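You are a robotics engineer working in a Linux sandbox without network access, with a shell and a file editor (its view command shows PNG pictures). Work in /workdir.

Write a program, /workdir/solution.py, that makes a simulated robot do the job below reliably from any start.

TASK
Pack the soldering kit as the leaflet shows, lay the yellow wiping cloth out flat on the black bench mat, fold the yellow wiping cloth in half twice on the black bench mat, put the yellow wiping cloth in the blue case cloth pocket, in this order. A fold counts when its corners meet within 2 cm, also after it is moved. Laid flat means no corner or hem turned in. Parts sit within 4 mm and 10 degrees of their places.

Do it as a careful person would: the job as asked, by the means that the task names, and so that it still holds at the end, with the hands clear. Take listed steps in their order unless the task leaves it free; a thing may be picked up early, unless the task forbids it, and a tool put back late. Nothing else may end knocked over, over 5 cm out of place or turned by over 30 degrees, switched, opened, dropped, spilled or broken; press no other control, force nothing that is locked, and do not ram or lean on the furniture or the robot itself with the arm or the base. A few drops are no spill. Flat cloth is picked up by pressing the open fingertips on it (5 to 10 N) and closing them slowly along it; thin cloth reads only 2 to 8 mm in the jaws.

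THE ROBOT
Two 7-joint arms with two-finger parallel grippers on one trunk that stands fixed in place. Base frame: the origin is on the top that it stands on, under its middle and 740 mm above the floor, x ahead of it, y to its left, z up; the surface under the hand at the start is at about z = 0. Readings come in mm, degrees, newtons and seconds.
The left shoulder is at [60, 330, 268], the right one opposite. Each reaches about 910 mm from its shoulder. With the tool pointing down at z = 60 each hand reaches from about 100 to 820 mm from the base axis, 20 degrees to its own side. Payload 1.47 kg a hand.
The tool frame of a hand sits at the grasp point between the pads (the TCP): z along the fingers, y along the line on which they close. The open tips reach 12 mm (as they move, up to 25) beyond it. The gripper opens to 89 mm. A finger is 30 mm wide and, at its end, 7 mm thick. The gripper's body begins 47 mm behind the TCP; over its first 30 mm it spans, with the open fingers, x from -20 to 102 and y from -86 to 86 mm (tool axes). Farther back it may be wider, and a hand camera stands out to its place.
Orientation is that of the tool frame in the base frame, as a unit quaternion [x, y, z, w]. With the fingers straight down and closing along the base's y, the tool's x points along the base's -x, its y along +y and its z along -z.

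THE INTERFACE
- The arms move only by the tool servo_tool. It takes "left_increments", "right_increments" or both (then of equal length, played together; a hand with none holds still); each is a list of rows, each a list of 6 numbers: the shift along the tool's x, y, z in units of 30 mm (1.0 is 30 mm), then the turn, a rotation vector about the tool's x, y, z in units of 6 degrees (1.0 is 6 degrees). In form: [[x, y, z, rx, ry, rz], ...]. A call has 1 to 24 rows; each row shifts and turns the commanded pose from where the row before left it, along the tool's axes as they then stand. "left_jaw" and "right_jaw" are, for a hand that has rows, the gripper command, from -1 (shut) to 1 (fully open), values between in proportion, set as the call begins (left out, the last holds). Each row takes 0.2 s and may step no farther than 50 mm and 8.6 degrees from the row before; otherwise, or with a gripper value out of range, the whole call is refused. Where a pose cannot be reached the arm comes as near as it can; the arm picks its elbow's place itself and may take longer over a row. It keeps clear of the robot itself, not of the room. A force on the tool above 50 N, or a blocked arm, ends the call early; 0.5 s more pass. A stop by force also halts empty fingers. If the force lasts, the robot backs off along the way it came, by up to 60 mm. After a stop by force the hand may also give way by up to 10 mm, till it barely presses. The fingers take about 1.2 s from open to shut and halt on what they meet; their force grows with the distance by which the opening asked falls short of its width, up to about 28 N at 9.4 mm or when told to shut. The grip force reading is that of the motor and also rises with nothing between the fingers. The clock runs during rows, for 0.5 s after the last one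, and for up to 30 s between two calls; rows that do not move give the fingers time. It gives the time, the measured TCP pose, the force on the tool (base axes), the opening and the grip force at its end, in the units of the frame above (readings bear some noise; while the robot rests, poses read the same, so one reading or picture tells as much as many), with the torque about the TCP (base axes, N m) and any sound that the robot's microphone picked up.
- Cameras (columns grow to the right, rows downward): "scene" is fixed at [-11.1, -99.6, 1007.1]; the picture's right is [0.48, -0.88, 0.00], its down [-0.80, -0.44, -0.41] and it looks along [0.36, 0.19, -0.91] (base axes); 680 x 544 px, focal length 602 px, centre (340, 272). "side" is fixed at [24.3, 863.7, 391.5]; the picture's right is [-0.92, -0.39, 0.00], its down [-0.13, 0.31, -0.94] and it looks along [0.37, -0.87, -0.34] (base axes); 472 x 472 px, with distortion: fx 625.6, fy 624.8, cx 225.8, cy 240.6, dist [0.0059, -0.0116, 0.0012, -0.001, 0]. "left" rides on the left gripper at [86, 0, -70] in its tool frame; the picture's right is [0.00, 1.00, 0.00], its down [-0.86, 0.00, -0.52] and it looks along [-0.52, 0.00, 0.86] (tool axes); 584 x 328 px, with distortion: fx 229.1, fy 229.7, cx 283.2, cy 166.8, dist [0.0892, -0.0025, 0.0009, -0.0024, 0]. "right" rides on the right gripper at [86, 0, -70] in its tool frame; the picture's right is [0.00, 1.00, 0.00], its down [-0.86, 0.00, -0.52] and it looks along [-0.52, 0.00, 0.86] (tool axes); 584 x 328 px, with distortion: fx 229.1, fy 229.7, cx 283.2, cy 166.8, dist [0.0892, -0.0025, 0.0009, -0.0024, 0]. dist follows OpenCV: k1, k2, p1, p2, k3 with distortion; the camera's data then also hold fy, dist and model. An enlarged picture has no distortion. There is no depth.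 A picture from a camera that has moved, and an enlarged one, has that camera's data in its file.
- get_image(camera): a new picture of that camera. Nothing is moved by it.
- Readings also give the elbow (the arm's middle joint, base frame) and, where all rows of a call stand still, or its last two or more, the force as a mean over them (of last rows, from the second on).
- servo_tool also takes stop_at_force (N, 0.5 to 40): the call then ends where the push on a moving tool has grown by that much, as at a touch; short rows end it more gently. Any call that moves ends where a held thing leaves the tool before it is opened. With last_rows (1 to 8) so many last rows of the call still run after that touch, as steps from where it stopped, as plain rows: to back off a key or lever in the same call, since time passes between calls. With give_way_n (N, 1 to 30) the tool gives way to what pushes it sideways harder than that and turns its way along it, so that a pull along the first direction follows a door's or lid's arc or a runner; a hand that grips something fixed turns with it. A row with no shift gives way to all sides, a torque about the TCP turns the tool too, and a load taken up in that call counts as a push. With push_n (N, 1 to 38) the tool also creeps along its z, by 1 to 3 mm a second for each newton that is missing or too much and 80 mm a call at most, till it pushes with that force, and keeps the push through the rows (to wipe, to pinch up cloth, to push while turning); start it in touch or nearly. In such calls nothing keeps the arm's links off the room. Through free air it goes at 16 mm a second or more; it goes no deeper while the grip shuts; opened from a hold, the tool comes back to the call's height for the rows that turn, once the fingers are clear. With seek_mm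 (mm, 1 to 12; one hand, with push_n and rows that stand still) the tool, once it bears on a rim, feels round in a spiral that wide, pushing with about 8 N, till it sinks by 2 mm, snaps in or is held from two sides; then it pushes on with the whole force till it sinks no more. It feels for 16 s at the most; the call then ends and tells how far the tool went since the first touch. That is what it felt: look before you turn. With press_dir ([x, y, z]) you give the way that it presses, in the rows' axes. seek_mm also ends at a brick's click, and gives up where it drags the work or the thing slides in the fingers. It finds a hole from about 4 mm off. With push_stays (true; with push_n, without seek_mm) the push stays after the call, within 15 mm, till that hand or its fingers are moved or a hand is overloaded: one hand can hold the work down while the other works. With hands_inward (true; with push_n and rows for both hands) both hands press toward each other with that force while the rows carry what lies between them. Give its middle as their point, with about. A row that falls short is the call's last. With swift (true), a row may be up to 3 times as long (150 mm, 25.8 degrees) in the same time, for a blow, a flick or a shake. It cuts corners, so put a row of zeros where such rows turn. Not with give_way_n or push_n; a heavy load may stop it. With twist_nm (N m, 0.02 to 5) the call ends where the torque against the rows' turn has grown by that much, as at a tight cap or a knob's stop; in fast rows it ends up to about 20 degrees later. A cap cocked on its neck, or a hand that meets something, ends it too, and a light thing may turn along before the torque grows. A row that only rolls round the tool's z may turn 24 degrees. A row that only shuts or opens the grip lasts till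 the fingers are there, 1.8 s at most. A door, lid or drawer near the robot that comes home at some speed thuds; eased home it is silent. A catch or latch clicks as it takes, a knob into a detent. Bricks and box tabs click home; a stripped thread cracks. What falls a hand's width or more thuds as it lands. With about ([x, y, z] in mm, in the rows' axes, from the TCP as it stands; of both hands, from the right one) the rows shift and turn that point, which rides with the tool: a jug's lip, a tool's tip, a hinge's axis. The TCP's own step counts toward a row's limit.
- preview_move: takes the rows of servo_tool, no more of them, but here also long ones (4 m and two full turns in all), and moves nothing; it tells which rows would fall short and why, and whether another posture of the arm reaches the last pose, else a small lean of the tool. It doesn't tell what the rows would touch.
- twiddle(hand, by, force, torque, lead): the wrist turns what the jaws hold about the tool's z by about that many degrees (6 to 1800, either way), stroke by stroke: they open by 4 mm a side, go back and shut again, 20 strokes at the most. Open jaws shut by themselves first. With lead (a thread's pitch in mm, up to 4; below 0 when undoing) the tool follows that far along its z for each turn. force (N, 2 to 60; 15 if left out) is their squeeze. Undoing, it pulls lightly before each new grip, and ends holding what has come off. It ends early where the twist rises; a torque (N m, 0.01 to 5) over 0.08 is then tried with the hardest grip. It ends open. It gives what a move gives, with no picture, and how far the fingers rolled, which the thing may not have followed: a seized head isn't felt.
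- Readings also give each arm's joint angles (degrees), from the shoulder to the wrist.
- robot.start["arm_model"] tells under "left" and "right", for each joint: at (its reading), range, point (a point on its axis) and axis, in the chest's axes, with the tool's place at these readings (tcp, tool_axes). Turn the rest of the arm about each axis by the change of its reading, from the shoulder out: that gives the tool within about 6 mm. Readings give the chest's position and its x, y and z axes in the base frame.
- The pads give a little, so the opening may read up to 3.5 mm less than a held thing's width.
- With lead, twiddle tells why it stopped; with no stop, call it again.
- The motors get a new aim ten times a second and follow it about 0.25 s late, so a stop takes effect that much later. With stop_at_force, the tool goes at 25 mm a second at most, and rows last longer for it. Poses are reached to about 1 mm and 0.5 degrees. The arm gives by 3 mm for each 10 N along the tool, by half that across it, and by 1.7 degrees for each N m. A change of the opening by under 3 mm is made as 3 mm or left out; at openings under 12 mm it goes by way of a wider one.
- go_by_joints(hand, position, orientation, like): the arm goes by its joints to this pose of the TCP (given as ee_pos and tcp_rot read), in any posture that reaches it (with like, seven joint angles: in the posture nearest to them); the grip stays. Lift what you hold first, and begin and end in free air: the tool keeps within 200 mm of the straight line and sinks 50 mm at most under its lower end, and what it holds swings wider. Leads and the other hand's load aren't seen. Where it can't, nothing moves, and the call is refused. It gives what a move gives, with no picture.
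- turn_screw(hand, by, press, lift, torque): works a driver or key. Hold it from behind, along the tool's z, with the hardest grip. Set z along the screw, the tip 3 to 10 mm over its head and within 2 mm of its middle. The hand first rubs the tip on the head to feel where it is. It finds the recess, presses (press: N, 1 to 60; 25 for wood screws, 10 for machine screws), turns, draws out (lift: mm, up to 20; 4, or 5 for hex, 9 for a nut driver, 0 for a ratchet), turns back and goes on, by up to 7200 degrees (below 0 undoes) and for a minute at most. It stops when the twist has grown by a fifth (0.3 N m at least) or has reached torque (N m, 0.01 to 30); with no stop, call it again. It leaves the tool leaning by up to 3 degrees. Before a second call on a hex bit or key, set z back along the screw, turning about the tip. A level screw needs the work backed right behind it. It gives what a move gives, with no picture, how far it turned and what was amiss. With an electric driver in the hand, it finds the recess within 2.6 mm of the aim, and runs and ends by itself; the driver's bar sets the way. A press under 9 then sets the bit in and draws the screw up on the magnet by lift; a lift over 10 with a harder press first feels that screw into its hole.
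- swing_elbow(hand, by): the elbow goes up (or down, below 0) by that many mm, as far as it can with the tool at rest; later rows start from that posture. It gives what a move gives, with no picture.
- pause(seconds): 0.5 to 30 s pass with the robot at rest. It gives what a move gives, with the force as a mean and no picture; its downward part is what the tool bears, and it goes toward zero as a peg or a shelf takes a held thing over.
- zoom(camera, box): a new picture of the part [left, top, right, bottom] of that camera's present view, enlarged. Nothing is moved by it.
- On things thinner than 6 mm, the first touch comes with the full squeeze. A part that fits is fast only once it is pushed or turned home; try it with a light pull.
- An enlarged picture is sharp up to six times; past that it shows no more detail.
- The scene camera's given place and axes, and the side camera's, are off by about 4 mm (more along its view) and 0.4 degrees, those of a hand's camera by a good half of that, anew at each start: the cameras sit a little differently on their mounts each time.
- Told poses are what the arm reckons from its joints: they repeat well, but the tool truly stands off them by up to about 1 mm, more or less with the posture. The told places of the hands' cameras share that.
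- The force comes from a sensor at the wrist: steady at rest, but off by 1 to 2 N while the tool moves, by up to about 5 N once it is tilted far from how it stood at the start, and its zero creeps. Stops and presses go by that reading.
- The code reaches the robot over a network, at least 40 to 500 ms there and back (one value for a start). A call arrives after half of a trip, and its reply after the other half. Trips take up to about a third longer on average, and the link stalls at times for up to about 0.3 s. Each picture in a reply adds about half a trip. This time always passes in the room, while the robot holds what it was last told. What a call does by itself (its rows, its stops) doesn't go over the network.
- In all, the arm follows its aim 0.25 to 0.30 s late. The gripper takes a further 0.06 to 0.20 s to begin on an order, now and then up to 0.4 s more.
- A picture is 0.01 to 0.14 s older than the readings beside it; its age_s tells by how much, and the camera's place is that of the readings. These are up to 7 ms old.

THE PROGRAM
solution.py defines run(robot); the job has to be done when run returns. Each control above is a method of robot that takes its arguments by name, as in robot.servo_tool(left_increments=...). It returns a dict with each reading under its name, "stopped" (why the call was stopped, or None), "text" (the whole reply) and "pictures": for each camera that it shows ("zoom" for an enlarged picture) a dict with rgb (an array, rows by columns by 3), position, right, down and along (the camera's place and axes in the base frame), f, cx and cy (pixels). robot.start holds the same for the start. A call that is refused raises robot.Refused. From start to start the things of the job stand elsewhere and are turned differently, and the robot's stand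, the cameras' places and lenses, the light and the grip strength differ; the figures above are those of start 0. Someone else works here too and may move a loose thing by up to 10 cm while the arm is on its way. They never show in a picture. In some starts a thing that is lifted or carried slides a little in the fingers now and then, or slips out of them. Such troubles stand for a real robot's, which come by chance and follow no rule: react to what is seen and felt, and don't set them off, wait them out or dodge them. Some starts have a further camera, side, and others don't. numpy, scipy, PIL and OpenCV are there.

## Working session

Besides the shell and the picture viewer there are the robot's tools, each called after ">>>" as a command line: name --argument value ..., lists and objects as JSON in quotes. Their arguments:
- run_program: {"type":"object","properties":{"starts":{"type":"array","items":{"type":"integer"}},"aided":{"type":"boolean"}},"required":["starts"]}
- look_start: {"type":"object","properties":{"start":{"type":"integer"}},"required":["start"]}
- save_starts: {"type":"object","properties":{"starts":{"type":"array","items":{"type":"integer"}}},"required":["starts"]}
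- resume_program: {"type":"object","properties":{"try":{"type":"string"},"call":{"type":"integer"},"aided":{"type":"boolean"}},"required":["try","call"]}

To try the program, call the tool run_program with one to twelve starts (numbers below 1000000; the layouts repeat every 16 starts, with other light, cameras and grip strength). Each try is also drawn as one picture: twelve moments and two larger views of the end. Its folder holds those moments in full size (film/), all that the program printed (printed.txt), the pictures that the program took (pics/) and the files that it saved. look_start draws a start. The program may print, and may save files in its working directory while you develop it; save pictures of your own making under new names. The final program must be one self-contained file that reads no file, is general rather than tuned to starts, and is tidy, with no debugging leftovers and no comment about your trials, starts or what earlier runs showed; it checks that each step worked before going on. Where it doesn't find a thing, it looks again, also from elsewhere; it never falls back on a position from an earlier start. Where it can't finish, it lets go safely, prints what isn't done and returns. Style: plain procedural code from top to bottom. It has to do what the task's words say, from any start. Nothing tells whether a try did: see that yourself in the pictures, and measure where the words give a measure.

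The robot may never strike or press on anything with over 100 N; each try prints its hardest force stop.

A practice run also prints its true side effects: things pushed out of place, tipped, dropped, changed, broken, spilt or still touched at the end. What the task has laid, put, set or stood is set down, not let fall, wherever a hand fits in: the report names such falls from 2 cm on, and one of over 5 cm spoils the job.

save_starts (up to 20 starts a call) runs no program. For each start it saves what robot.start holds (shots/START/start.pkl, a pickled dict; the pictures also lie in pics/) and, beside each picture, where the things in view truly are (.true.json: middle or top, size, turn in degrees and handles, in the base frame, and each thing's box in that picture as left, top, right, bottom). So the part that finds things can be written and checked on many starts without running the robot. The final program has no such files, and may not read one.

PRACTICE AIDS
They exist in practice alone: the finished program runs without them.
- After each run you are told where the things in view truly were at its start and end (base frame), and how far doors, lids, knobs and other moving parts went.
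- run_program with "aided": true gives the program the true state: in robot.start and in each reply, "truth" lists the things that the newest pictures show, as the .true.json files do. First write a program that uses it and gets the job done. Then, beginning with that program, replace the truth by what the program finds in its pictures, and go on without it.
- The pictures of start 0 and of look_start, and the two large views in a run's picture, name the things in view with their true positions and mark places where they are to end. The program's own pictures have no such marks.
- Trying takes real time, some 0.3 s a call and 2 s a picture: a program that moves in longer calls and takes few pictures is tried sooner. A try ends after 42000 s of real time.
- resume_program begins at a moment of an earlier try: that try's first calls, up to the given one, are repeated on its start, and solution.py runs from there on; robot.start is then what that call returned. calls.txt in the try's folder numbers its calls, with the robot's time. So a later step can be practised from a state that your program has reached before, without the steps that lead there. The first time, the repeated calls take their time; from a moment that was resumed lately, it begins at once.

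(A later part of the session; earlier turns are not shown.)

```bash
cd /workdir; cat src/e_look.py src/f_pack.py src/y_run.py src/z_dev.py
```

```text
# ---------------------------------------------------------------- looking

def take(job, camera, around=None):
    """A new view from a camera, enlarged around some points if they are given."""
    if around is None:
        picture = job['robot'].get_image(camera=camera)['pictures'][camera]
    else:
        whole = job['cameras'][camera]
        mounted = tool(job, camera) @ whole['pose'] if camera in HANDS else whole['pose']
        pixels, size = project(whole, around, mounted), np.array(whole['rgb'].shape[1::-1])
        half = np.minimum(max(*(np.ptp(pixels, axis=0) / size), 1 / 6), 1) * size / 2
        middle = np.clip((pixels.min(0) + pixels.max(0)) / 2, half, size - half)
        box = [int(value) for value in np.r_[middle - half, middle + half]]
        picture = job['robot'].zoom(camera=camera, box=box)['pictures']['zoom']
    return prepare(picture, job['gains'][camera], job['mounts'][camera])


def block_around(pose, half, height):
    return apply(pose, brick(2 * half[0], 2 * half[1], height))


def hiding(job, hand=None):
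    """The solids that may hide some of the case: the parts and a looking hand's fingers."""
    solids = [apply(pose, hull_of(name)) for name, pose in job['parts'].items()]
    if hand in HANDS:
        solids += list(apply(tool(job, hand), box_corners(hand_boxes(opening(job, hand))[:6])))
    return solids


def view_stance(hand, place, yaw, height):
    """A stance from which the hand's camera looks down on a place."""
    back = turn('z', yaw) @ [.4 * (height + 70) - 86, 0, 0]
    return np.r_[place[:2] - back[:2], height, yaw, 0, 0]


def survey_case(job):
    """Finds the case and the mat, and with the case sets the cameras' errors right."""
    park(job)
    scene = take(job, 'scene')
    (job['case'], case_support), (job['mat'], mat_support) = find_case(scene), find_mat(scene)
    for y in (300, 0, -300):
        if min(case_support, mat_support) > .35:
            break
        hand = 'left' if y >= 0 else 'right'
        move(job, {hand: np.array([230, y, 380, 0, 0, 0.0])})
        view = take(job, hand)
        job['case'], case_support = max((job['case'], case_support), find_case(view), key=lambda found: found[1])
        job['mat'], mat_support = max((job['mat'], mat_support), find_mat(view), key=lambda found: found[1])
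        park(job)
    if min(case_support, mat_support) < .25:
        raise Unfinished('the case or the mat was not found')

    foam = job['case'] @ frame((-80, 0, 0))
    views = []
    for yaw in (180, 90, 0):
        travel(job, 'left', view_stance('left', np.maximum(foam[:3, 3], [285, -np.inf, 0]), yaw, 175))
        views.append(take(job, 'left', block_around(foam, (105, 115), HIGH_FOAM)))
    guess = find_case(views[-1])[0]
    job['case'], mount, support = snap(views, case_edges(), guess, (20, 20, 0, 0, 0, 5), 10, (2, 2, 2, .2, .2, .2))
    if support < .6:
        raise Unfinished('the case could not be measured')
    job['mounts']['left'] = mount
    park(job)
    calibrate(job, 'scene', (4, 4, 6, .4, .4, .4))
    travel(job, 'right', (*apply(job['case'], (-50, -150, 170)), -90, 45, 0))
    calibrate(job, 'right', (2, 2, 2, .2, .2, .2))


def calibrate(job, camera, freedom):
    view = take(job, camera, block_around(job['case'] @ frame((-70, 0, 0)), (115, 115), HIGH_FOAM))
    _, mount, support = snap([view], case_edges(hiding(job, camera)), job['case'], (0,) * 6, 15, freedom)
    log('calibrate', camera, support, mount[:3, 3])
    if support > .25:
        job['mounts'][camera] = job['mounts'][camera] @ mount


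def loose(job):
    return [name for name in PARTS if name not in job['packed']]


def work_area(job):
    """A test for places where a loose part can be: on or near the mat, short of the leaflet."""
    def inside(places):
        x, y, _ = apply(np.linalg.inv(job['mat']), places).T
        return (x > -MAT_HALF[0] - 120) & (x < MAT_HALF[0] + 10) & (np.abs(y) < MAT_HALF[1] + 120)
    return inside


def track(job, view, name, area=None, least=.5):
    """Updates a part's pose from a view. Returns whether the view shows the part."""
    shown = name in job['parts'] and in_view(view, project(view, job['parts'][name][:3, 3]))
    pose, sure = refit(view, name, job['parts'][name], 5) if shown else (None, 0)
    if sure < .6:
        pose, sure = max((pose, sure), find_part(view, name, area=area or work_area(job)), key=lambda found: found[1])
    if sure > least:
        job['parts'][name] = pose
    return sure > least


def lookouts(job):
    """Views of the mat and of the case from the hands' cameras, taken one by one as they are asked for."""
    for hand, base, place, yaw in (('left', 'mat', (-70, 30), 90), ('right', 'mat', (-70, -60), -90),
                                   ('left', 'mat', (0, 0), 0), ('left', 'case', (0, 0), 90)):
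        park(job, [other(hand)])
        travel(job, hand, view_stance(hand, apply(job[base], (*place, 0)), yaw, 230))
        yield take(job, hand)


def survey_parts(job, names):
    """Finds the named parts, from the scene camera or else from the hands' cameras. Returns the missing ones."""
    park(job)
    view = take(job, 'scene', block_around(job['mat'] @ frame((-20, 0, 0)), np.add(MAT_HALF, 30), 60))
    job['mat'] = max((job['mat'], .3), find_mat(view), key=lambda found: found[1])[0]
    cloth = bench_map(view, mask(view, 'yellow'), BENCH_CORNER, tuple(BENCH_SIZE // 8), 8, 10) > .5
    cells = np.argwhere(cv2.morphologyEx(cloth.astype(np.uint8), cv2.MORPH_OPEN, np.ones((9, 9))))
    job['cloth'] = np.c_[cells * 8 + BENCH_CORNER, np.full(len(cells), 12)]
    missing = [name for name in names if not track(job, view, name)]
    for view in lookouts(job) if missing else ():
        missing = [name for name in missing if not track(job, view, name)]
        if not missing:
            break
    return missing

# ---------------------------------------------------------------- packing the kit

HOVER = 60
GRIP_MARGIN = 14
RELEASE_MARGIN = 7
PROBES = ([(0, 0), (1.6, 0), (-1.6, 0)], [(0, 0), (0, 1.5), (0, -1.5)], [(0, 0), (3.2, 0), (-3.2, 0)])


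def grips(name, lying):
    """The ways to hold a part: the tool's pose in the part's frame, the width and a cost."""
    x, y, _ = PARTS[name]['size']
    if not is_round(name):
        choices = [(90, tilt, x, abs(tilt) / 10) for tilt in (0, 20, -20)] + [(0, tilt, y, 5) for tilt in (0, 25)]
    elif lying:
        choices = [(0, tilt, x, abs(tilt - 67) / 5) for tilt in (67, 75)]
    else:
        choices = [(0, tilt, x, abs(tilt) / 4) for tilt in (0, 12, 28)]
    for yaw, tilt, width, cost in choices:
        tip, sine, cosine = tip_reach(width), math.sin(math.radians(abs(tilt))), math.cos(math.radians(tilt))
        back = (tip - 9) * sine
        if lying:
            back = max(back, tip * sine + FINGER_HALF * cosine - (width / 2 - 2))
        height = PARTS[name]['tips'] + tip * cosine + FINGER_HALF * sine - (2 if tilt and not lying else 0)
        yield pose_of((*(turn('z', yaw) @ [back * np.sign(tilt), 0, height]), yaw, tilt, 0)), width, cost


def levelled(name, pose):
    """A lying round part's pose, spun about its axis till its x points up."""
    if not is_round(name) or abs(pose[2, 2]) > .5:
        return pose
    across = unit(np.cross(pose[:3, 2], [0, 0, 1]))
    return frame(pose[:3, 3], np.column_stack([np.cross(across, pose[:3, 2]), across, pose[:3, 2]]))


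def spun(pose, spin):
    return pose @ frame(rotation=turn('z', spin))


def with_part(name, grip, width):
    """The hand's boxes and one around the part that it holds."""
    points = apply(np.linalg.inv(grip), hull_of(name))
    return np.concatenate([hand_boxes(width), [[points.min(0), points.max(0)]]])


def wrist_cost(hand, goal):
    yaw = SIDE[hand] * goal[3]
    return math.inf if not -25 < yaw < 250 else max(0, 10 - yaw) / 15 + max(0, yaw - 110) / 60


def rise(name):
    """How far over its seat a part is held to be lined up."""
    return foam_top(name) - CASE_FLOOR + 14


def plan_transfer(job, name):
    """Chooses a hand, a grip and routes that take a part from where it is to its recess."""
    part, target = levelled(name, job['parts'][name]), seat(name, job['case'])
    lying = abs(part[2, 2]) < .5
    points = obstacles(job, but=name)
    spins = range(0, 360, 15 if is_round(name) else 180)
    options = []
    for grip, width, grip_cost in grips(name, lying):
        ends = []
        for pose, choices, margin in ((part, [0] if lying else spins, GRIP_MARGIN), (target, spins, RELEASE_MARGIN)):
            boxes = hand_boxes(min(width + margin, FULL_OPENING))
            near = points[points[:, 2] > foam_top(name)] if pose is target else points
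            rooms = [(spin, min(gap(frame((0, 0, lift)) @ spun(pose, spin) @ grip, boxes, near) for lift in (8, 35)))
                     for spin in choices]
            ends.append([(spin, 12 * max(0, 1 - room / 12) ** 2) for spin, room in rooms if room > 1.5])
        for hand in HANDS:
            for pick_spin, pick_cost in ends[0]:
                pick = stance_of(spun(part, pick_spin) @ grip, hand)
                for place_spin, place_cost in ends[1]:
                    place = stance_of(spun(target, place_spin) @ grip, hand)
                    cost = (grip_cost + pick_cost + place_cost + wrist_cost(hand, pick) + wrist_cost(hand, place)
                            + abs(pick[3] - place[3]) / 150 + (stance(job, hand)[2] > 350))
                    for end in (pick, place):
                        wrist = apply(pose_of(end), [0, 0, -250])
                        stretch = np.hypot(wrist[0] - 60, wrist[1] - 330 * SIDE[hand])
                        cost += max(0, stretch - 640) / 12 + max(0, 190 - stretch) / 25
                    if lying:
                        cost += 4 * (1 - pose_of(place)[1, 2] * -SIDE[hand])
                    options.append(dict(cost=cost, hand=hand, grip=grip, width=width, pick=pick, place=place,
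                                        pick_spin=pick_spin, place_spin=place_spin))
    options = sorted((plan for plan in options if plan['cost'] < math.inf), key=lambda plan: plan['cost'])
    for hand in dict.fromkeys(plan['hand'] for plan in options):
        park(job, [other(hand)])
        plan = first_workable(job, name, [plan for plan in options if plan['hand'] == hand])
        if plan:
            return {**plan, 'lying': lying}
    return None


def first_workable(job, name, options):
    """The first of one hand's options that its arm can carry out, with its routes."""
    approaches, beyond = {}, set()
    vias = apply(job['case'], [(x, -CASE_HALF[1] - 45, 0) for x in (-140, 60)])[:, :2]
    for plan in options:
        hand, pick, place = plan['hand'], plan['pick'], plan['place']
        start, end = [tuple(np.round(each)) for each in (pick, place)]
        if end in beyond or len(beyond) + len(approaches) > 12:
            continue
        if start not in approaches:
            boxes = hand_boxes(min(plan['width'] + GRIP_MARGIN, FULL_OPENING))
            ways = routes(hand, stance(job, hand), pick + HOVER * UP, boxes, obstacles(job))
            approaches[start] = first_in_reach(job, hand, ways, after=[pick])
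        if approaches[start]:
            boxes = with_part(name, plan['grip'], plan['width'])
            ways = routes(hand, pick, place + rise(name) * UP, boxes, obstacles(job, but=name), vias)
            carry = first_in_reach(job, hand, ways, [*approaches[start], pick], [place])
            if carry:
                return {**plan, 'approach': approaches[start], 'carry': carry}
            beyond.add(end)
    return None


def pick_up(job, name, plan):
    """Goes to the part, looks at it once more and grips it. Returns whether it is held."""
    hand, width = plan['hand'], plan['width']
    spread = min(width + GRIP_MARGIN, FULL_OPENING)
    set_jaws(job, {hand: spread})
    go_along(job, hand, plan['approach'])
    view = take(job, hand)
    if not track(job, view, name):
        del job['parts'][name]
        return False
    for each in loose(job):
        if each != name:
            track(job, view, each, lambda places: np.linalg.norm(places[:, :2] - plan['pick'][:2], axis=1) < 130)
    part = levelled(name, job['parts'][name])
    spins = [plan['pick_spin']] if is_round(name) else (0, 180)
    pick = min((stance_of(spun(part, spin) @ plan['grip'], hand) for spin in spins),
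               key=lambda each: abs(each[3] - plan['pick'][3]))
    room = gap(pose_of(pick + 8 * UP), hand_boxes(spread), obstacles(job, but=name))
    if np.abs(pick - plan['pick']).max() > 15 or room < .5:
        return False
    move(job, {hand: pick + (HOVER - 5) * UP})
    stopped = move(job, {hand: pick}, stop_at_force=6)
    there, sure = refit(close_view(job, hand, name, part), name, part, 5)
    log('  before grip', bool(stopped), sure, (there - part)[:3, 3])
    if stopped or sure < .2 or np.linalg.norm((there - part)[:3, 3]) > 4:
        move(job, {hand: pick + HOVER * UP})
        return False
    set_jaws(job, {hand: width - 11})
    if not holds(job, hand, width):
        set_jaws(job, {hand: spread})
        move(job, {hand: pick + HOVER * UP})
        return False
    part = tool(job, hand) @ np.linalg.inv(plan['grip'])
    part[2, 3] = job['parts'][name][2, 3]
    fitted, sure = refit(close_view(job, hand, name, part), name, part, 2.5)
    log('  gripped', sure, np.linalg.inv(part)[:3] @ fitted[:, 3], opening(job, hand))
    plan['grip'] = np.linalg.inv(fitted if sure > .3 else part) @ tool(job, hand)
    return True


def holds(job, hand, width):
    return -5 < opening(job, hand) - width < 3


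def close_view(job, hand, name, pose):
    size = np.array(PARTS[name]['size'])
    return take(job, hand, block_around(pose, size[:2] / 2 + 14, size[2]))


def measure_in_hand(job, name, plan):
    """The tool's pose in the held part's frame, allowing for a slide and a swing between the pads."""
    hand, grip = plan['hand'], plan['grip']
    expected = tool(job, hand) @ np.linalg.inv(grip)
    view = close_view(job, hand, name, expected)
    across = unit(grip[:3, 1] * [1, 1, 0])
    pads = frame(apply(grip, (0, 0, 8)), np.column_stack([np.cross(across, [0, 0, 1]), across, [0, 0, 1]]))
    slips = lattice(range(-9, 10, 3) if plan['lying'] else [0], [0], range(-21, 10, 3), [0], range(-30, 31, 5), [0])
    poses = np.array([expected @ pads @ nudge(step) @ np.linalg.inv(pads) for step in slips])
    slipped = poses[(likeness(view, name, poses) - .002 * np.abs(slips).sum(1)).argmax()]
    freedom = (2, .3, 2, 0, 1.5, 0) if plan['lying'] else (.15, .15, 1.5, 0, .5, 0)
    fits = [snap([view], part_edges(name), guess, freedom, 3.5, pivot=pads) for guess in (expected, slipped)]
    part, _, support = fits[fits[1][2] > fits[0][2] + .1]
    for fit in fits:
        step = np.linalg.inv(pads) @ np.linalg.inv(expected) @ fit[0] @ pads
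        log('  in hand', fit[2], step[:3, 3], Rotation.from_matrix(step[:3, :3]).as_rotvec(degrees=True), 'at', apply(fit[0], (0, 0, PARTS[name]['size'][2] / 2)))
    return np.linalg.inv(part) @ tool(job, hand) if support > .3 else grip


def creep(job, hand, goal, force):
    """Goes slowly to a stance, till the hand meets something."""
    here = stance(job, hand)
    count = math.ceil(np.linalg.norm((goal - here)[:3]) / 2 + .01)
    return follow(job, {hand: np.linspace(here, goal, count + 1)[1:]}, stop_at_force=force)


def lower_in(job, hand, goal, depth, offsets):
    """Feels for the recess at these offsets from a stance that lies depth below its rim, and goes in."""
    for offset in offsets:
        aim = goal + np.r_[turn('z', goal[3])[:2, :2] @ offset, 0, 0, 0, 0]
        move(job, {hand: aim + (depth + 5) * UP}, 60)
        if not creep(job, hand, aim + max(depth - 6, 0) * UP, 3):
            stopped = move(job, {hand: aim}, stop_at_force=7)
            log('  lowered', offset, bool(stopped), stance(job, hand) - aim, job['reading'][hand + '_force'])
            if stance(job, hand)[2] < aim[2] + depth / 4:
                return True
        log('  rim', offset, stance(job, hand) - aim - depth * UP, job['reading'][hand + '_force'], job['reading'][hand + '_ft_torque'])
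        move(job, {hand: np.r_[stance(job, hand)[:2], aim[2] + depth + 5, aim[3:]]}, 60)
    return False


def put_in(job, name, plan):
    """Lines the held part up with its recess, lowers it and lets go. Returns whether it went in."""
    hand, width = plan['hand'], plan['width']
    for offsets in PROBES:
        plan['grip'] = measure_in_hand(job, name, plan)
        job['parts'][name] = tool(job, hand) @ np.linalg.inv(plan['grip'])
        view = take(job, hand)
        case, _, support = snap([view], case_edges(hiding(job, hand)), job['case'], (4, 4, 1.5, .2, .2, 1), 5)
        log('  case', support, case[:3, 3] - job['case'][:3, 3])
        goal = stance_of(spun(seat(name, case), plan['place_spin']) @ plan['grip'], hand)
        tips = apply(pose_of(goal), box_corners(hand_boxes(width + RELEASE_MARGIN)[[0, 3]]))[..., 2].min()
        short = max(0, foam_top(name) + case[2, 3] + 3 - tips)
        above = np.r_[goal[:2], stance(job, hand)[2], goal[3:]]
        went_in = lower_in(job, hand, goal + short * UP, foam_top(name) - CASE_FLOOR - short, offsets)
        if not holds(job, hand, width):
            return False
        if went_in:
            set_jaws(job, {hand: width + RELEASE_MARGIN})
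            job['parts'][name] = seat(name, job['case'])
            move(job, {hand: withdrawn(job, name, hand)}, 100)
            log('  seated', *sits(job, take(job, hand), name))
            return True
        move(job, {hand: above})
    return False


def withdrawn(job, name, hand):
    """The stance that frees the open fingers from a part that stands in its recess."""
    here = stance(job, hand)
    if here[4] > 45:
        return here + np.r_[-45 * tool(job, hand)[:3, 2], 0, 0, 0]
    return here + (PARTS[name]['size'][2] - PARTS[name]['tips'] + 15) * UP


def sits(job, view, name):
    """Whether a view shows the part in its recess."""
    target = seat(name, job['case'])
    pose, _, support = snap([view], part_edges(name), target, (2, 2, 2, 2, 2, 0), 3.5)
    top = (0, 0, PARTS[name]['size'][2])
    return support, apply(pose, top) - apply(target, top), likeness(view, name, pose[None])[0]


def put_back(job, name, plan):
    """Sets the held part down where it was taken from."""
    hand = plan['hand']
    goal = stance_of(plan['rest'] @ plan['grip'], hand)
    boxes = with_part(name, plan['grip'], plan['width'])
    way = route(stance(job, hand), goal + 25 * UP, boxes, obstacles(job, but=name))
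    go_along(job, hand, way, 150)
    creep(job, hand, goal - 10 * UP, 4)
    set_jaws(job, {hand: plan['width'] + GRIP_MARGIN})
    move(job, {hand: stance(job, hand) + HOVER * UP})


def pack_part(job, name):
    for _ in range(6):
        if name not in job['parts'] and survey_parts(job, [name]):
            continue
        plan = plan_transfer(job, name)
        if plan is None:
            log('NO WAY', name)
            return
        log(name, plan['hand'], round(plan['cost'], 1), plan['pick'], plan['place'], [round(way[2]) for way in plan['carry']])
        if not pick_up(job, name, plan):
            log('  not picked', job['reading']['stopped'], opening(job, plan['hand']))
            continue
        hand = plan['hand']
        plan['rest'] = tool(job, hand) @ np.linalg.inv(plan['grip'])
        carry = [np.r_[stance(job, hand)[:2], plan['carry'][0][2], stance(job, hand)[3:]]] + plan['carry'][1:]
        stopped = go_along(job, hand, carry, 150)
        log('  carried', stopped, opening(job, hand))
        if not stopped and holds(job, hand, plan['width']) and put_in(job, name, plan):
            job['packed'].append(name)
            return
        log('LOST', name, opening(job, hand), stance(job, hand))
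        if holds(job, hand, plan['width']):
            put_back(job, name, plan)
        del job['parts'][name]
    log('NOT PACKED', name)


def pack_kit(job):
    survey_case(job)
    log('case', job['case'][:3, 3], heading(job['case']), [m[:3, 3] for m in job['mounts'].values()])
    log('missing', survey_parts(job, list(PARTS)))
    for name in PARTS:
        pack_part(job, name)


# ---------------------------------------------------------------- the job

def begin(robot):
    """What the program knows, as it stands at the start."""
    job = dict(robot=robot, reading=robot.start, gains={}, mounts={}, cameras={}, parts={}, packed=[],
               cloth=np.empty((0, 3)))
    for camera in ('scene', *HANDS):
        picture = robot.start['pictures'][camera]
        job['gains'][camera], job['mounts'][camera] = white_gains(picture['rgb']), np.eye(4)
        whole = job['cameras'][camera] = prepare(picture, job['gains'][camera], np.eye(4))
        if camera in HANDS:
            whole['pose'] = np.linalg.inv(tool(job, camera)) @ whole['pose']
    return job


def run(robot):
    job = begin(robot)
    try:
        pack_kit(job)
    except Unfinished as problem:
        print('Not done:', problem)
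    park(job)
    take(job, 'scene')
    pickle.dump({k: v for k, v in job.items() if k != 'robot'}, open('job.pkl', 'wb'))


import pickle, traceback, time, os
np.set_printoptions(precision=1, suppress=True, linewidth=200)
_T0 = time.time()
_STATE = {}
def log(*a):
    with open('log.txt', 'a') as f:
        print('[%4d %5.1f #%d]' % (time.time() - _T0, _STATE.get('time', 0), _STATE.get('n', 0)), *[round(x, 2) if isinstance(x, float) else x for x in a], file=f)
def start_number():
    return int(os.getcwd().split('start')[-1].split('_')[0].split('/')[0])
class Spy:
    def __init__(self, robot):
        self.robot, self.start, self.Refused = robot, robot.start, robot.Refused
    def __getattr__(self, name):
        def call(**k):
            t = time.time()
            _STATE['n'] = _STATE.get('n', 0) + 1
            r = getattr(self.robot, name)(**k)
            _STATE['time'] = r.get('time', _STATE.get('time', 0))
            with open('spy.txt', 'a') as f:
                print('#%d %s real %.1f sim %.1f' % (_STATE['n'], name, time.time() - t, _STATE['time']), {a: (len(b) if 'incr' in a else b) for a, b in k.items()},
                      r['text'].replace('\n', ' | ') if name not in ('get_image', 'zoom') else '', file=f)
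            if r.get('truth'):
                with open('truth.txt', 'a') as f:
                    print(_STATE['n'], repr([(t['name'], t.get('centre', t.get('top')), t.get('yaw'), t.get('tilt'), t.get('own_corners')) for t in r['truth']]), file=f)
            return r
        return call
_run = run
def run(robot):
    _run(Spy(robot))
```

```bash
cd /workdir; cat e0.py e1c.py e7.py e8.py e9z.py ex.sh build.sh cl.sh spc.sh; nproc
```

```text
import base64
def restore(robot):
    job = pickle.loads(base64.b64decode(_JOB))
    for c in job['cameras'].values(): c['rgb'] = np.zeros(c['rgb'], np.float32)
    job['robot'] = Spy(robot)
    job['reading'] = job['robot'].pause(seconds=.5)
    return job
def truth_cloth(job, camera='scene', label=''):
    if camera == 'scene':
        whole = job['cameras'][camera]
        px = project(whole, block_around(job['mat'] @ frame((0, -40, 0)), (190, 240), 30)) if label[:1] != 'P' else project(whole, block_around(job['case'], (190, 130), 30))
        size = np.array([680, 544]); half = min(max(np.ptp(px, axis=0) / size), 1) * size / 2
        mid = np.clip((px.min(0) + px.max(0)) / 2, half, size - half)
        r = job['robot'].zoom(camera='scene', box=[int(v) for v in np.r_[mid - half, mid + half]])
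    else:
        r = job['robot'].get_image(camera=camera)
    for t in r.get('truth') or []:
        if t['name'] == 'yellow wiping cloth':
            log(label, {k: (np.array(v).astype(int).tolist() if isinstance(v, list) else v) for k, v in t.items() if k not in ('box', 'name', 'corners')})
            return np.array(t['own_corners'])
    log(label, 'no truth')
def A(*a): return np.array(a, float)
def press_shut(job, hands, force=7):
    rows = {h + '_increments': [[0.0] * 6] * 2 for h in hands}
    job['reading'] = job['robot'].servo_tool(**rows, push_n=force)
    rows = {h + '_increments': [[0.0] * 6] * 7 for h in hands}
    job['reading'] = job['robot'].servo_tool(**rows, push_n=force, **{h + '_jaw': -1.0 for h in hands})
    log('pinch', [(stance(job, h), opening(job, h), job['reading'][h + '_force']) for h in hands], job['reading']['stopped'])
def goto(job, goals, speed=150):
    s = move(job, goals, speed)
    off = {h: np.abs(stance(job, h) - g).max() for h, g in goals.items()}
    if s or max(off.values()) > 3: log('OFF', s, {h: stance(job, h) - g for h, g in goals.items()})
def quick_clear(job):
    move(job, {h: parking(h) for h in HANDS}, 240)
    scene = take(job, 'scene')
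    job['case'], job['mat'] = find_case(scene)[0], find_mat(scene)[0]
    T = {t['name']: t for t in job['robot'].start['truth'] + job['robot'].get_image(camera='scene')['truth']}
    job['mat'] = frame((*T['black bench mat']['top'][:2], 0))
    job['case'] = frame((345, job['mat'][1, 3] + 330, 0))
    dy = job['mat'][1, 3]
    items = [t for n, t in T.items() if any(n.endswith(k.split()[1]) for k in PARTS)]
    items.sort(key=lambda t: -t['foot_top_z'][1])
    view = None
    def line(a, b):
        n = math.ceil(max(np.linalg.norm((b - a)[:3]) / 48, np.abs(b - a)[3:].sum() / 8) + .01)
        return list(np.linspace(a, b, n + 1)[1:])
    for i, t in enumerate(items):
        p = np.array(t['centre']); yaw = 0 if p[0] > 400 else 45
        if 'brush' in t['name']:
            pose = find_part(scene, t['name'].split()[0] + ' brush', area=work_area(job))[0]
            yaw = (math.degrees(math.atan2(pose[1, 2], pose[0, 2])) + 10) % 180 - 10
            p = p - 18 * pose[:3, 2]
        elif t['size'][0] != t['size'][1]:
            yaw = (t['yaw'] + 10) % 180 - 10
        z = max(t['foot_top_z'][1] - 10, 32) if t['foot_top_z'][1] < 70 else t['foot_top_z'][1] - 28
        g = A(p[0], p[1], z, yaw, 0, 0); up = A(p[0], p[1], 190 if i < 2 else 130, yaw, 0, 0)
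        here = stance(job, 'left')
        w = (t['size'][0] if t['size'][0] == t['size'][1] else 32) + 22
        follow(job, {'left': line(here, up) + [up] + line(up, g)}, left_jaw=2 * w / 89 - 1)
        set_jaws(job, {'left': 0})
        out = A(250 + 25 * i, 520 + dy + 45 * (i % 2), up[2], yaw, 0, 0)
        follow(job, {'left': line(g, up) + line(up, out) + line(out, A(*out[:2], z + 50, *out[3:]))})
        set_jaws(job, {'left': w})
        move(job, {'left': out}, 240)
    move(job, {'left': parking('left')}, 240)

def at(hand, tip, yaw, lean=(0, 0), width=0):
    """stance for a fingertip place; lean = direction*degrees that the wrist leans to"""
    R = Rotation.from_rotvec([-lean[1], lean[0], 0], degrees=True).as_matrix() @ pose_of((0, 0, 0, yaw, 0, 0))[:3, :3]
    low = 15 * abs(R[2, 0]) + (width / 2 + 7) * abs(R[2, 1])
    s = stance_of(frame(np.array(tip, float) + [0, 0, low] - R[:, 2] * tip_reach(width), R), hand)
    s[3] += 360 * round((yaw - s[3]) / 360)
    return s
def still(job, hands, n=2, **k):
    job['reading'] = job['robot'].servo_tool(**{h + '_increments': [[0.] * 6] * n for h in hands}, **k)
def jaws(hands, w): return {h + '_jaw': 2 * w / 89 - 1 for h in hands}
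def grip(job, hands): return [(opening(job, h), job['reading'][h + '_grasp_force']) for h in hands]
def pinch(job, g, W=30, F=7, above=60, mode=0):
    set_jaws(job, {h: W for h in g})
    goto(job, {h: s + above * UP for h, s in g.items()}, 220)
    goto(job, g)
    still(job, g, 4, push_n=F)
    t0 = job['reading']['time']
    still(job, g, 2, push_n=F, **jaws(g, 4 if mode == 1 else 0))
    o, t1 = [grip(job, g)], job['reading']['time']
    if mode == 1:
        still(job, g, 2, push_n=F, **jaws(g, 0)); o.append(grip(job, g))
    weak = [h for h in g if job['reading'][h + '_grasp_force'] < 15]
    if mode == 2 and weak:
        still(job, weak, 1, **jaws(weak, 7)); o.append(grip(job, g))
        still(job, weak, 1, **jaws(weak, 0)); o.append(grip(job, g))
    s = move(job, {h: stance(job, h) + 14 * UP for h in g}, 60)
    log('pinch', (W, F, mode), t1 - t0, o, grip(job, g), bool(s))
    return [h for h in g if opening(job, h) < 1.2]
def corner_spot(c, i, j, k, along, inward, z):
    """near corner i: along the edge toward j, inward toward k"""
    p = c[i] + along * unit((c[j] - c[i]) * [1, 1, 0]) + inward * unit((c[k] - c[i]) * [1, 1, 0])
    return A(p[0], p[1], z)
def let_go(job, hands, W=36, F=None):
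    if F:
        job['reading'] = job['robot'].servo_tool(**{h + '_increments': [[0.] * 6] * 2 for h in hands}, push_n=F)
    set_jaws(job, {h: W for h in hands})
    goto(job, {h: stance(job, h) + 60 * UP for h in hands}, 80)
def away(job):
    dy = job['mat'][1, 3]
    goto(job, {'left': A(330, 330 + max(dy, 0), 280, 45, 0, 0), 'right': A(330, -380 + min(dy, 0), 280, -45, 0, 0)}, 240)
def snap_side(job, p):
    if 'side' in job['robot'].start['pictures']:
        v = prepare(job['robot'].start['pictures']['side'], np.ones(3), np.eye(4))
        c = np.clip(project(v, np.array(p, float)), 110, 362)
        job['robot'].zoom(camera='side', box=[int(x) for x in np.r_[c - 110, c + 110]])
def swing(job, starts, ends, yaws, height, leans0, leans1, count=20):
    t = np.linspace(0, 1, count + 1)[1:]
    share = (1 - np.cos(np.pi * t)) / 2
    paths = {h: [at(h, starts[h] + s * (ends[h] - starts[h]) + [0, 0, height * np.sin(np.pi * u) ** 1.3], yaws[h], leans0[h] + s * (leans1[h] - leans0[h])) for s, u in zip(share, t)] for h in ends}
    s = follow(job, paths)
    log('swing', s, [(opening(job, h), stance(job, h) - paths[h][-1]) for h in ends])
def release(job, ends, yaws, leans, d, style, W):
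    hands = list(ends)
    set_jaws(job, {h: W + 2 for h in hands})
    here = {h: stance(job, h) for h in hands}
    D = np.r_[d, 0, 0, 0]
    if style == 'wipe':
        goto(job, {h: here[h] + 55 * D for h in hands}, 60)
    if style == 'rise':
        goto(job, {h: here[h] + 45 * D + 18 * UP for h in hands}, 60)
    goto(job, {h: stance(job, h) + 60 * UP for h in hands}, 100)

def run(robot):
    job = begin(Spy(robot)); robot = job['robot']
    v = (start_number() // 16) % 8
    off, mode, press, axis, style, hz, short, W1, W2, F2 = [
        (0, 0, 3, 'x', 'wipe', 4, 42, 28, 30, 7), (3, 1, 3, 'x', 'lift', 4, 25, 26, 36, 10),
        (-3, 0, None, 'x', 'lift', 25, 25, 28, 30, 12), (0, 1, None, 'x', 'rise', 6, 42, 28, 44, 7),
        (-2, 0, 5, 'y', 'wipe', 7, 35, 28, 30, 7), (2, 1, 2, 'y', 'wipe', 3, 45, 30, 36, 10),
        (-5, 0, 3, 'y', 'lift', 40, 15, 26, 30, 12), (0, 1, 3, 'y', 'rise', 10, 35, 28, 44, 7)][v]
    quick_clear(job)
    c = truth_cloth(job, label='start')
    W = 28
    m = job['mat'][:3, 3]
    g = {'right': at('right', corner_spot(c, 2, 3, 1, 12, 19, 5), -90, width=W), 'left': at('left', corner_spot(c, 3, 2, 0, -off, 19, 7), 270, width=W)}
    goto(job, {'left': A(330, 200, 300, 270, 0, 0), 'right': A(400, -380, 300, -90, 0, 0)}, 240)
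    truth_cloth(job, 'left', 'before')
    pinch(job, g, W, 7, 150, mode)
    truth_cloth(job, 'left', 'pinched')
    def both(x, z, y=m[1], half=150): return {'left': A(x, y + half, z, 270, 0, 0), 'right': A(x, y - half, z, -90, 0, 0)}
    goto(job, both(400, 110, m[1] - 180, 140))
    goto(job, both(300, 320, m[1] - 130))
    goto(job, both(185, 320))
    snap_side(job, (215, m[1], 150))
    truth_cloth(job, 'scene', 'hanging')
    goto(job, both(185, 262), 100)
    goto(job, both(390, 70), 100)
    goto(job, both(430, 33), 60)
    truth_cloth(job, 'left', 'laid')
    let_go(job, HANDS, W + 4, press)
    goto(job, {'left': A(400, 330, 280, 270, 0, 0), 'right': A(400, -380, 280, -90, 0, 0)}, 240)
    c = truth_cloth(job, label='flat')
    b = W1 / 2 + 5
    if axis == 'x':
        d = A(-1, 0, 0)
        starts = {'left': corner_spot(c, 3, 2, 0, 13, b, 7), 'right': corner_spot(c, 2, 3, 1, 13, b, 7)}
        ends = {'left': corner_spot(c, 0, 1, 3, 13, short, 3 + hz), 'right': corner_spot(c, 1, 0, 2, 13, short, 3 + hz)}
        yaws = {'left': 270, 'right': -90}
    else:
        d = A(0, 1, 0)
        starts = {'left': corner_spot(c, 2, 1, 3, 13, b, 7), 'right': corner_spot(c, 1, 2, 0, 13, b, 7)}
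        ends = {'left': corner_spot(c, 3, 0, 2, 13, short, 3 + hz), 'right': corner_spot(c, 0, 3, 1, 13, short, 3 + hz)}
        yaws = {'left': 0, 'right': 0}
    g = {h: at(h, starts[h], yaws[h], width=W1) for h in HANDS}
    if axis == 'y':
        goto(job, {'left': A(starts['left'][0], m[1] + 200, 200, yaws['left'], 0, 0), 'right': g['right'] + 150 * UP}, 240)
    if pinch(job, g, W1, 7, 130, mode): return
    zero = {h: A(0, 0) for h in HANDS}
    swing(job, {h: starts[h] + [0, 0, 8] for h in starts}, ends, yaws, 95 if axis == 'x' else 115, zero, zero)
    snap_side(job, ends['left'])
    truth_cloth(job, 'left', 'over')
    release(job, ends, yaws, zero, d, style, W1)
    truth_cloth(job, 'right', 'released')
    goto(job, {'left': A(400, 330, 280, yaws['left'], 0, 0), 'right': A(260, -380, 280, yaws['right'], 0, 0)}, 240)
    c = truth_cloth(job, label='fold 1')
    b = W2 / 2 + 7
    if axis == 'x':
        x0, yr, yl = max(c[1][0], c[2][0]), max(c[1][1], c[2][1]), (c[0][1] + c[3][1]) / 2
        d = A(0, 1, 0)
        starts = {'right': A(x0 + 15, yr + b, 9), 'left': A(x0 + 118, yr + b, 9)}
        ends = {h: A(p[0], yl - short - (W2 - W1), 5 + hz) for h, p in starts.items()}
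        yaws = {'left': 180, 'right': 0}
        leans = {'left': A(10, 0), 'right': A(-10, 0)}
        goto(job, {'left': A(360, 200, 250, 180, 0, 0), 'right': A(220, -140, 250, 0, 0, 0)}, 240)
    else:
        y0, xf, xn = min(c[2][1], c[3][1]), min(c[2][0], c[3][0]), (c[0][0] + c[1][0]) / 2
        d = A(-1, 0, 0)
        starts = {'left': A(xf - b, y0 - 15, 9), 'right': A(xf - b, y0 - 145, 9)}
        ends = {h: A(xn + short + W2 - W1, p[1], 5 + hz) for h, p in starts.items()}
        yaws = {'left': 270, 'right': -270}
        leans = {'left': A(0, 3), 'right': A(0, -3)}
        goto(job, {'left': A(330, 330, 280, 270, 0, 0), 'right': A(330, -330, 280, -270, 0, 0)}, 240)
    g = {h: at(h, starts[h], yaws[h], leans[h], W2) for h in starts}
    pinch(job, g, W2, F2, 130, mode)
    truth_cloth(job, 'left', 'pinched 2')
    swing(job, {h: starts[h] + [0, 0, 8] for h in starts}, ends, yaws, 115 if axis == 'x' else 95, leans, leans)
    snap_side(job, ends['left'])
    truth_cloth(job, 'left', 'over 2')
    release(job, ends, yaws, leans, d, style, W2)
    goto(job, {h: stance(job, h) + 100 * UP for h in HANDS}, 240)
    goto(job, {'left': A(400, 380, 280, yaws['left'], 0, 0), 'right': A(260, -380, 280, yaws['right'], 0, 0)}, 240)
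    c = truth_cloth(job, label='fold 2')
def run(robot):
    job = restore(robot); robot = job['robot']
    c = truth_cloth(job, 'left', 'c')
    m = job['mat'][:3, 3]
    W = 32
    g = {'right': at('right', corner_spot(c, 2, 3, 1, 17, W / 2 + 6, 4), -90, width=W), 'left': at('left', corner_spot(c, 3, 2, 0, 17, W / 2 + 6, 6), 90, width=W)}
    if pinch(job, g, W, 7, 150, 2): return
    def both(x, z, y=m[1], half=150, lean=0): return {h: at(h, (x, y + SIDE[h] * half, z), 90 * SIDE[h], (lean, 0)) for h in HANDS}
    goto(job, both(400, 110, m[1] - 170))
    goto(job, both(270, 275, m[1] - 100))
    goto(job, both(160, 275, lean=20))
    truth_cloth(job, 'scene', 'hanging')
    follow(job, {h: np.vstack([np.linspace(stance(job, h), both(160, 245, lean=20)[h], 3)[1:], np.linspace(both(160, 245, lean=20)[h], both(385, 25)[h], 17)[1:], np.linspace(both(385, 25)[h], both(415, 9)[h], 4)[1:]]) for h in HANDS})
    truth_cloth(job, 'left', 'laid')
    still(job, HANDS, 2, push_n=4)
    follow(job, {h: np.linspace(stance(job, h), stance(job, h) + A(28, 4 * SIDE[h], 0, 0, 0, 0), 6)[1:] for h in HANDS}, push_n=4, **jaws(HANDS, W + 2))
    log([job['reading'][h + '_force'] for h in HANDS])
    goto(job, {h: stance(job, h) + 120 * UP for h in HANDS})
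    truth_cloth(job, 'left', 'released')
    goto(job, {'left': A(400, 330, 280, 45, 0, 0), 'right': A(400, -380, 280, -45, 0, 0)}, 240)
    c = truth_cloth(job, label='flat')

_exp = run
def run(robot):
    try: _exp(robot)
    except Exception: log(traceback.format_exc())
#!/bin/sh
# ex.sh RUN efile : embed the job state of RUN, then build with efile
cd /workdir; python3 - $1 > /tmp/state.py <<'P'
import pickle,sys,base64
j=pickle.load(open('runs/%s/job.pkl'%sys.argv[1],'rb'))
for c in j['cameras'].values(): c['rgb']=c['rgb'].shape; c['masks']={}
print('_JOB=%r'%base64.b64encode(pickle.dumps(j)))
P
cat e0.py >> /tmp/state.py; cat $2 >> /tmp/state.py; ./build.sh /tmp/state.py
#!/bin/sh
# build.sh [extra file]: development build (with logging); the final one leaves out z_dev
cd /workdir; cat src/[a-z]_*.py $1 > solution.py; python3 -c "import solution"
#!/bin/sh
# cl.sh RUN starts... : compact cloth log
r=$1; shift
for s in "$@"; do echo "== $s"; sed -e "s/'centre': \[[^]]*\], //; s/'own_corners'://; s/'lies_open'://; s/'top_z'://; s/array//g; s/  */ /g; s/[{}']//g; s/^\[ *[0-9]* */[/" runs/${r}_start$s/log.txt | grep -v -e '^.* start ' | cut -c1-${W:-170}; done
#!/bin/sh
# spc.sh RUN 'n|n' : compact replies
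grep -E "^#($2) " runs/$1/spy.txt | sed -E 's/(left|right)_(tcp_rot|joint angles|elbow|mean force): \[[^]]*\] \| //g; s/(left|right) joints allow[^|]*\| //g; s/chest.*//; s/servo_tool real [0-9.]* //; s/_increments//g; s/left_/L/g; s/right_/R/g; s/ee_pos: //g; s/time: [0-9.]* . //; s/ft_torque/tq/g; s/grasp_force/gf/g; s/opening/o/g' | cut -c1-420
2
```

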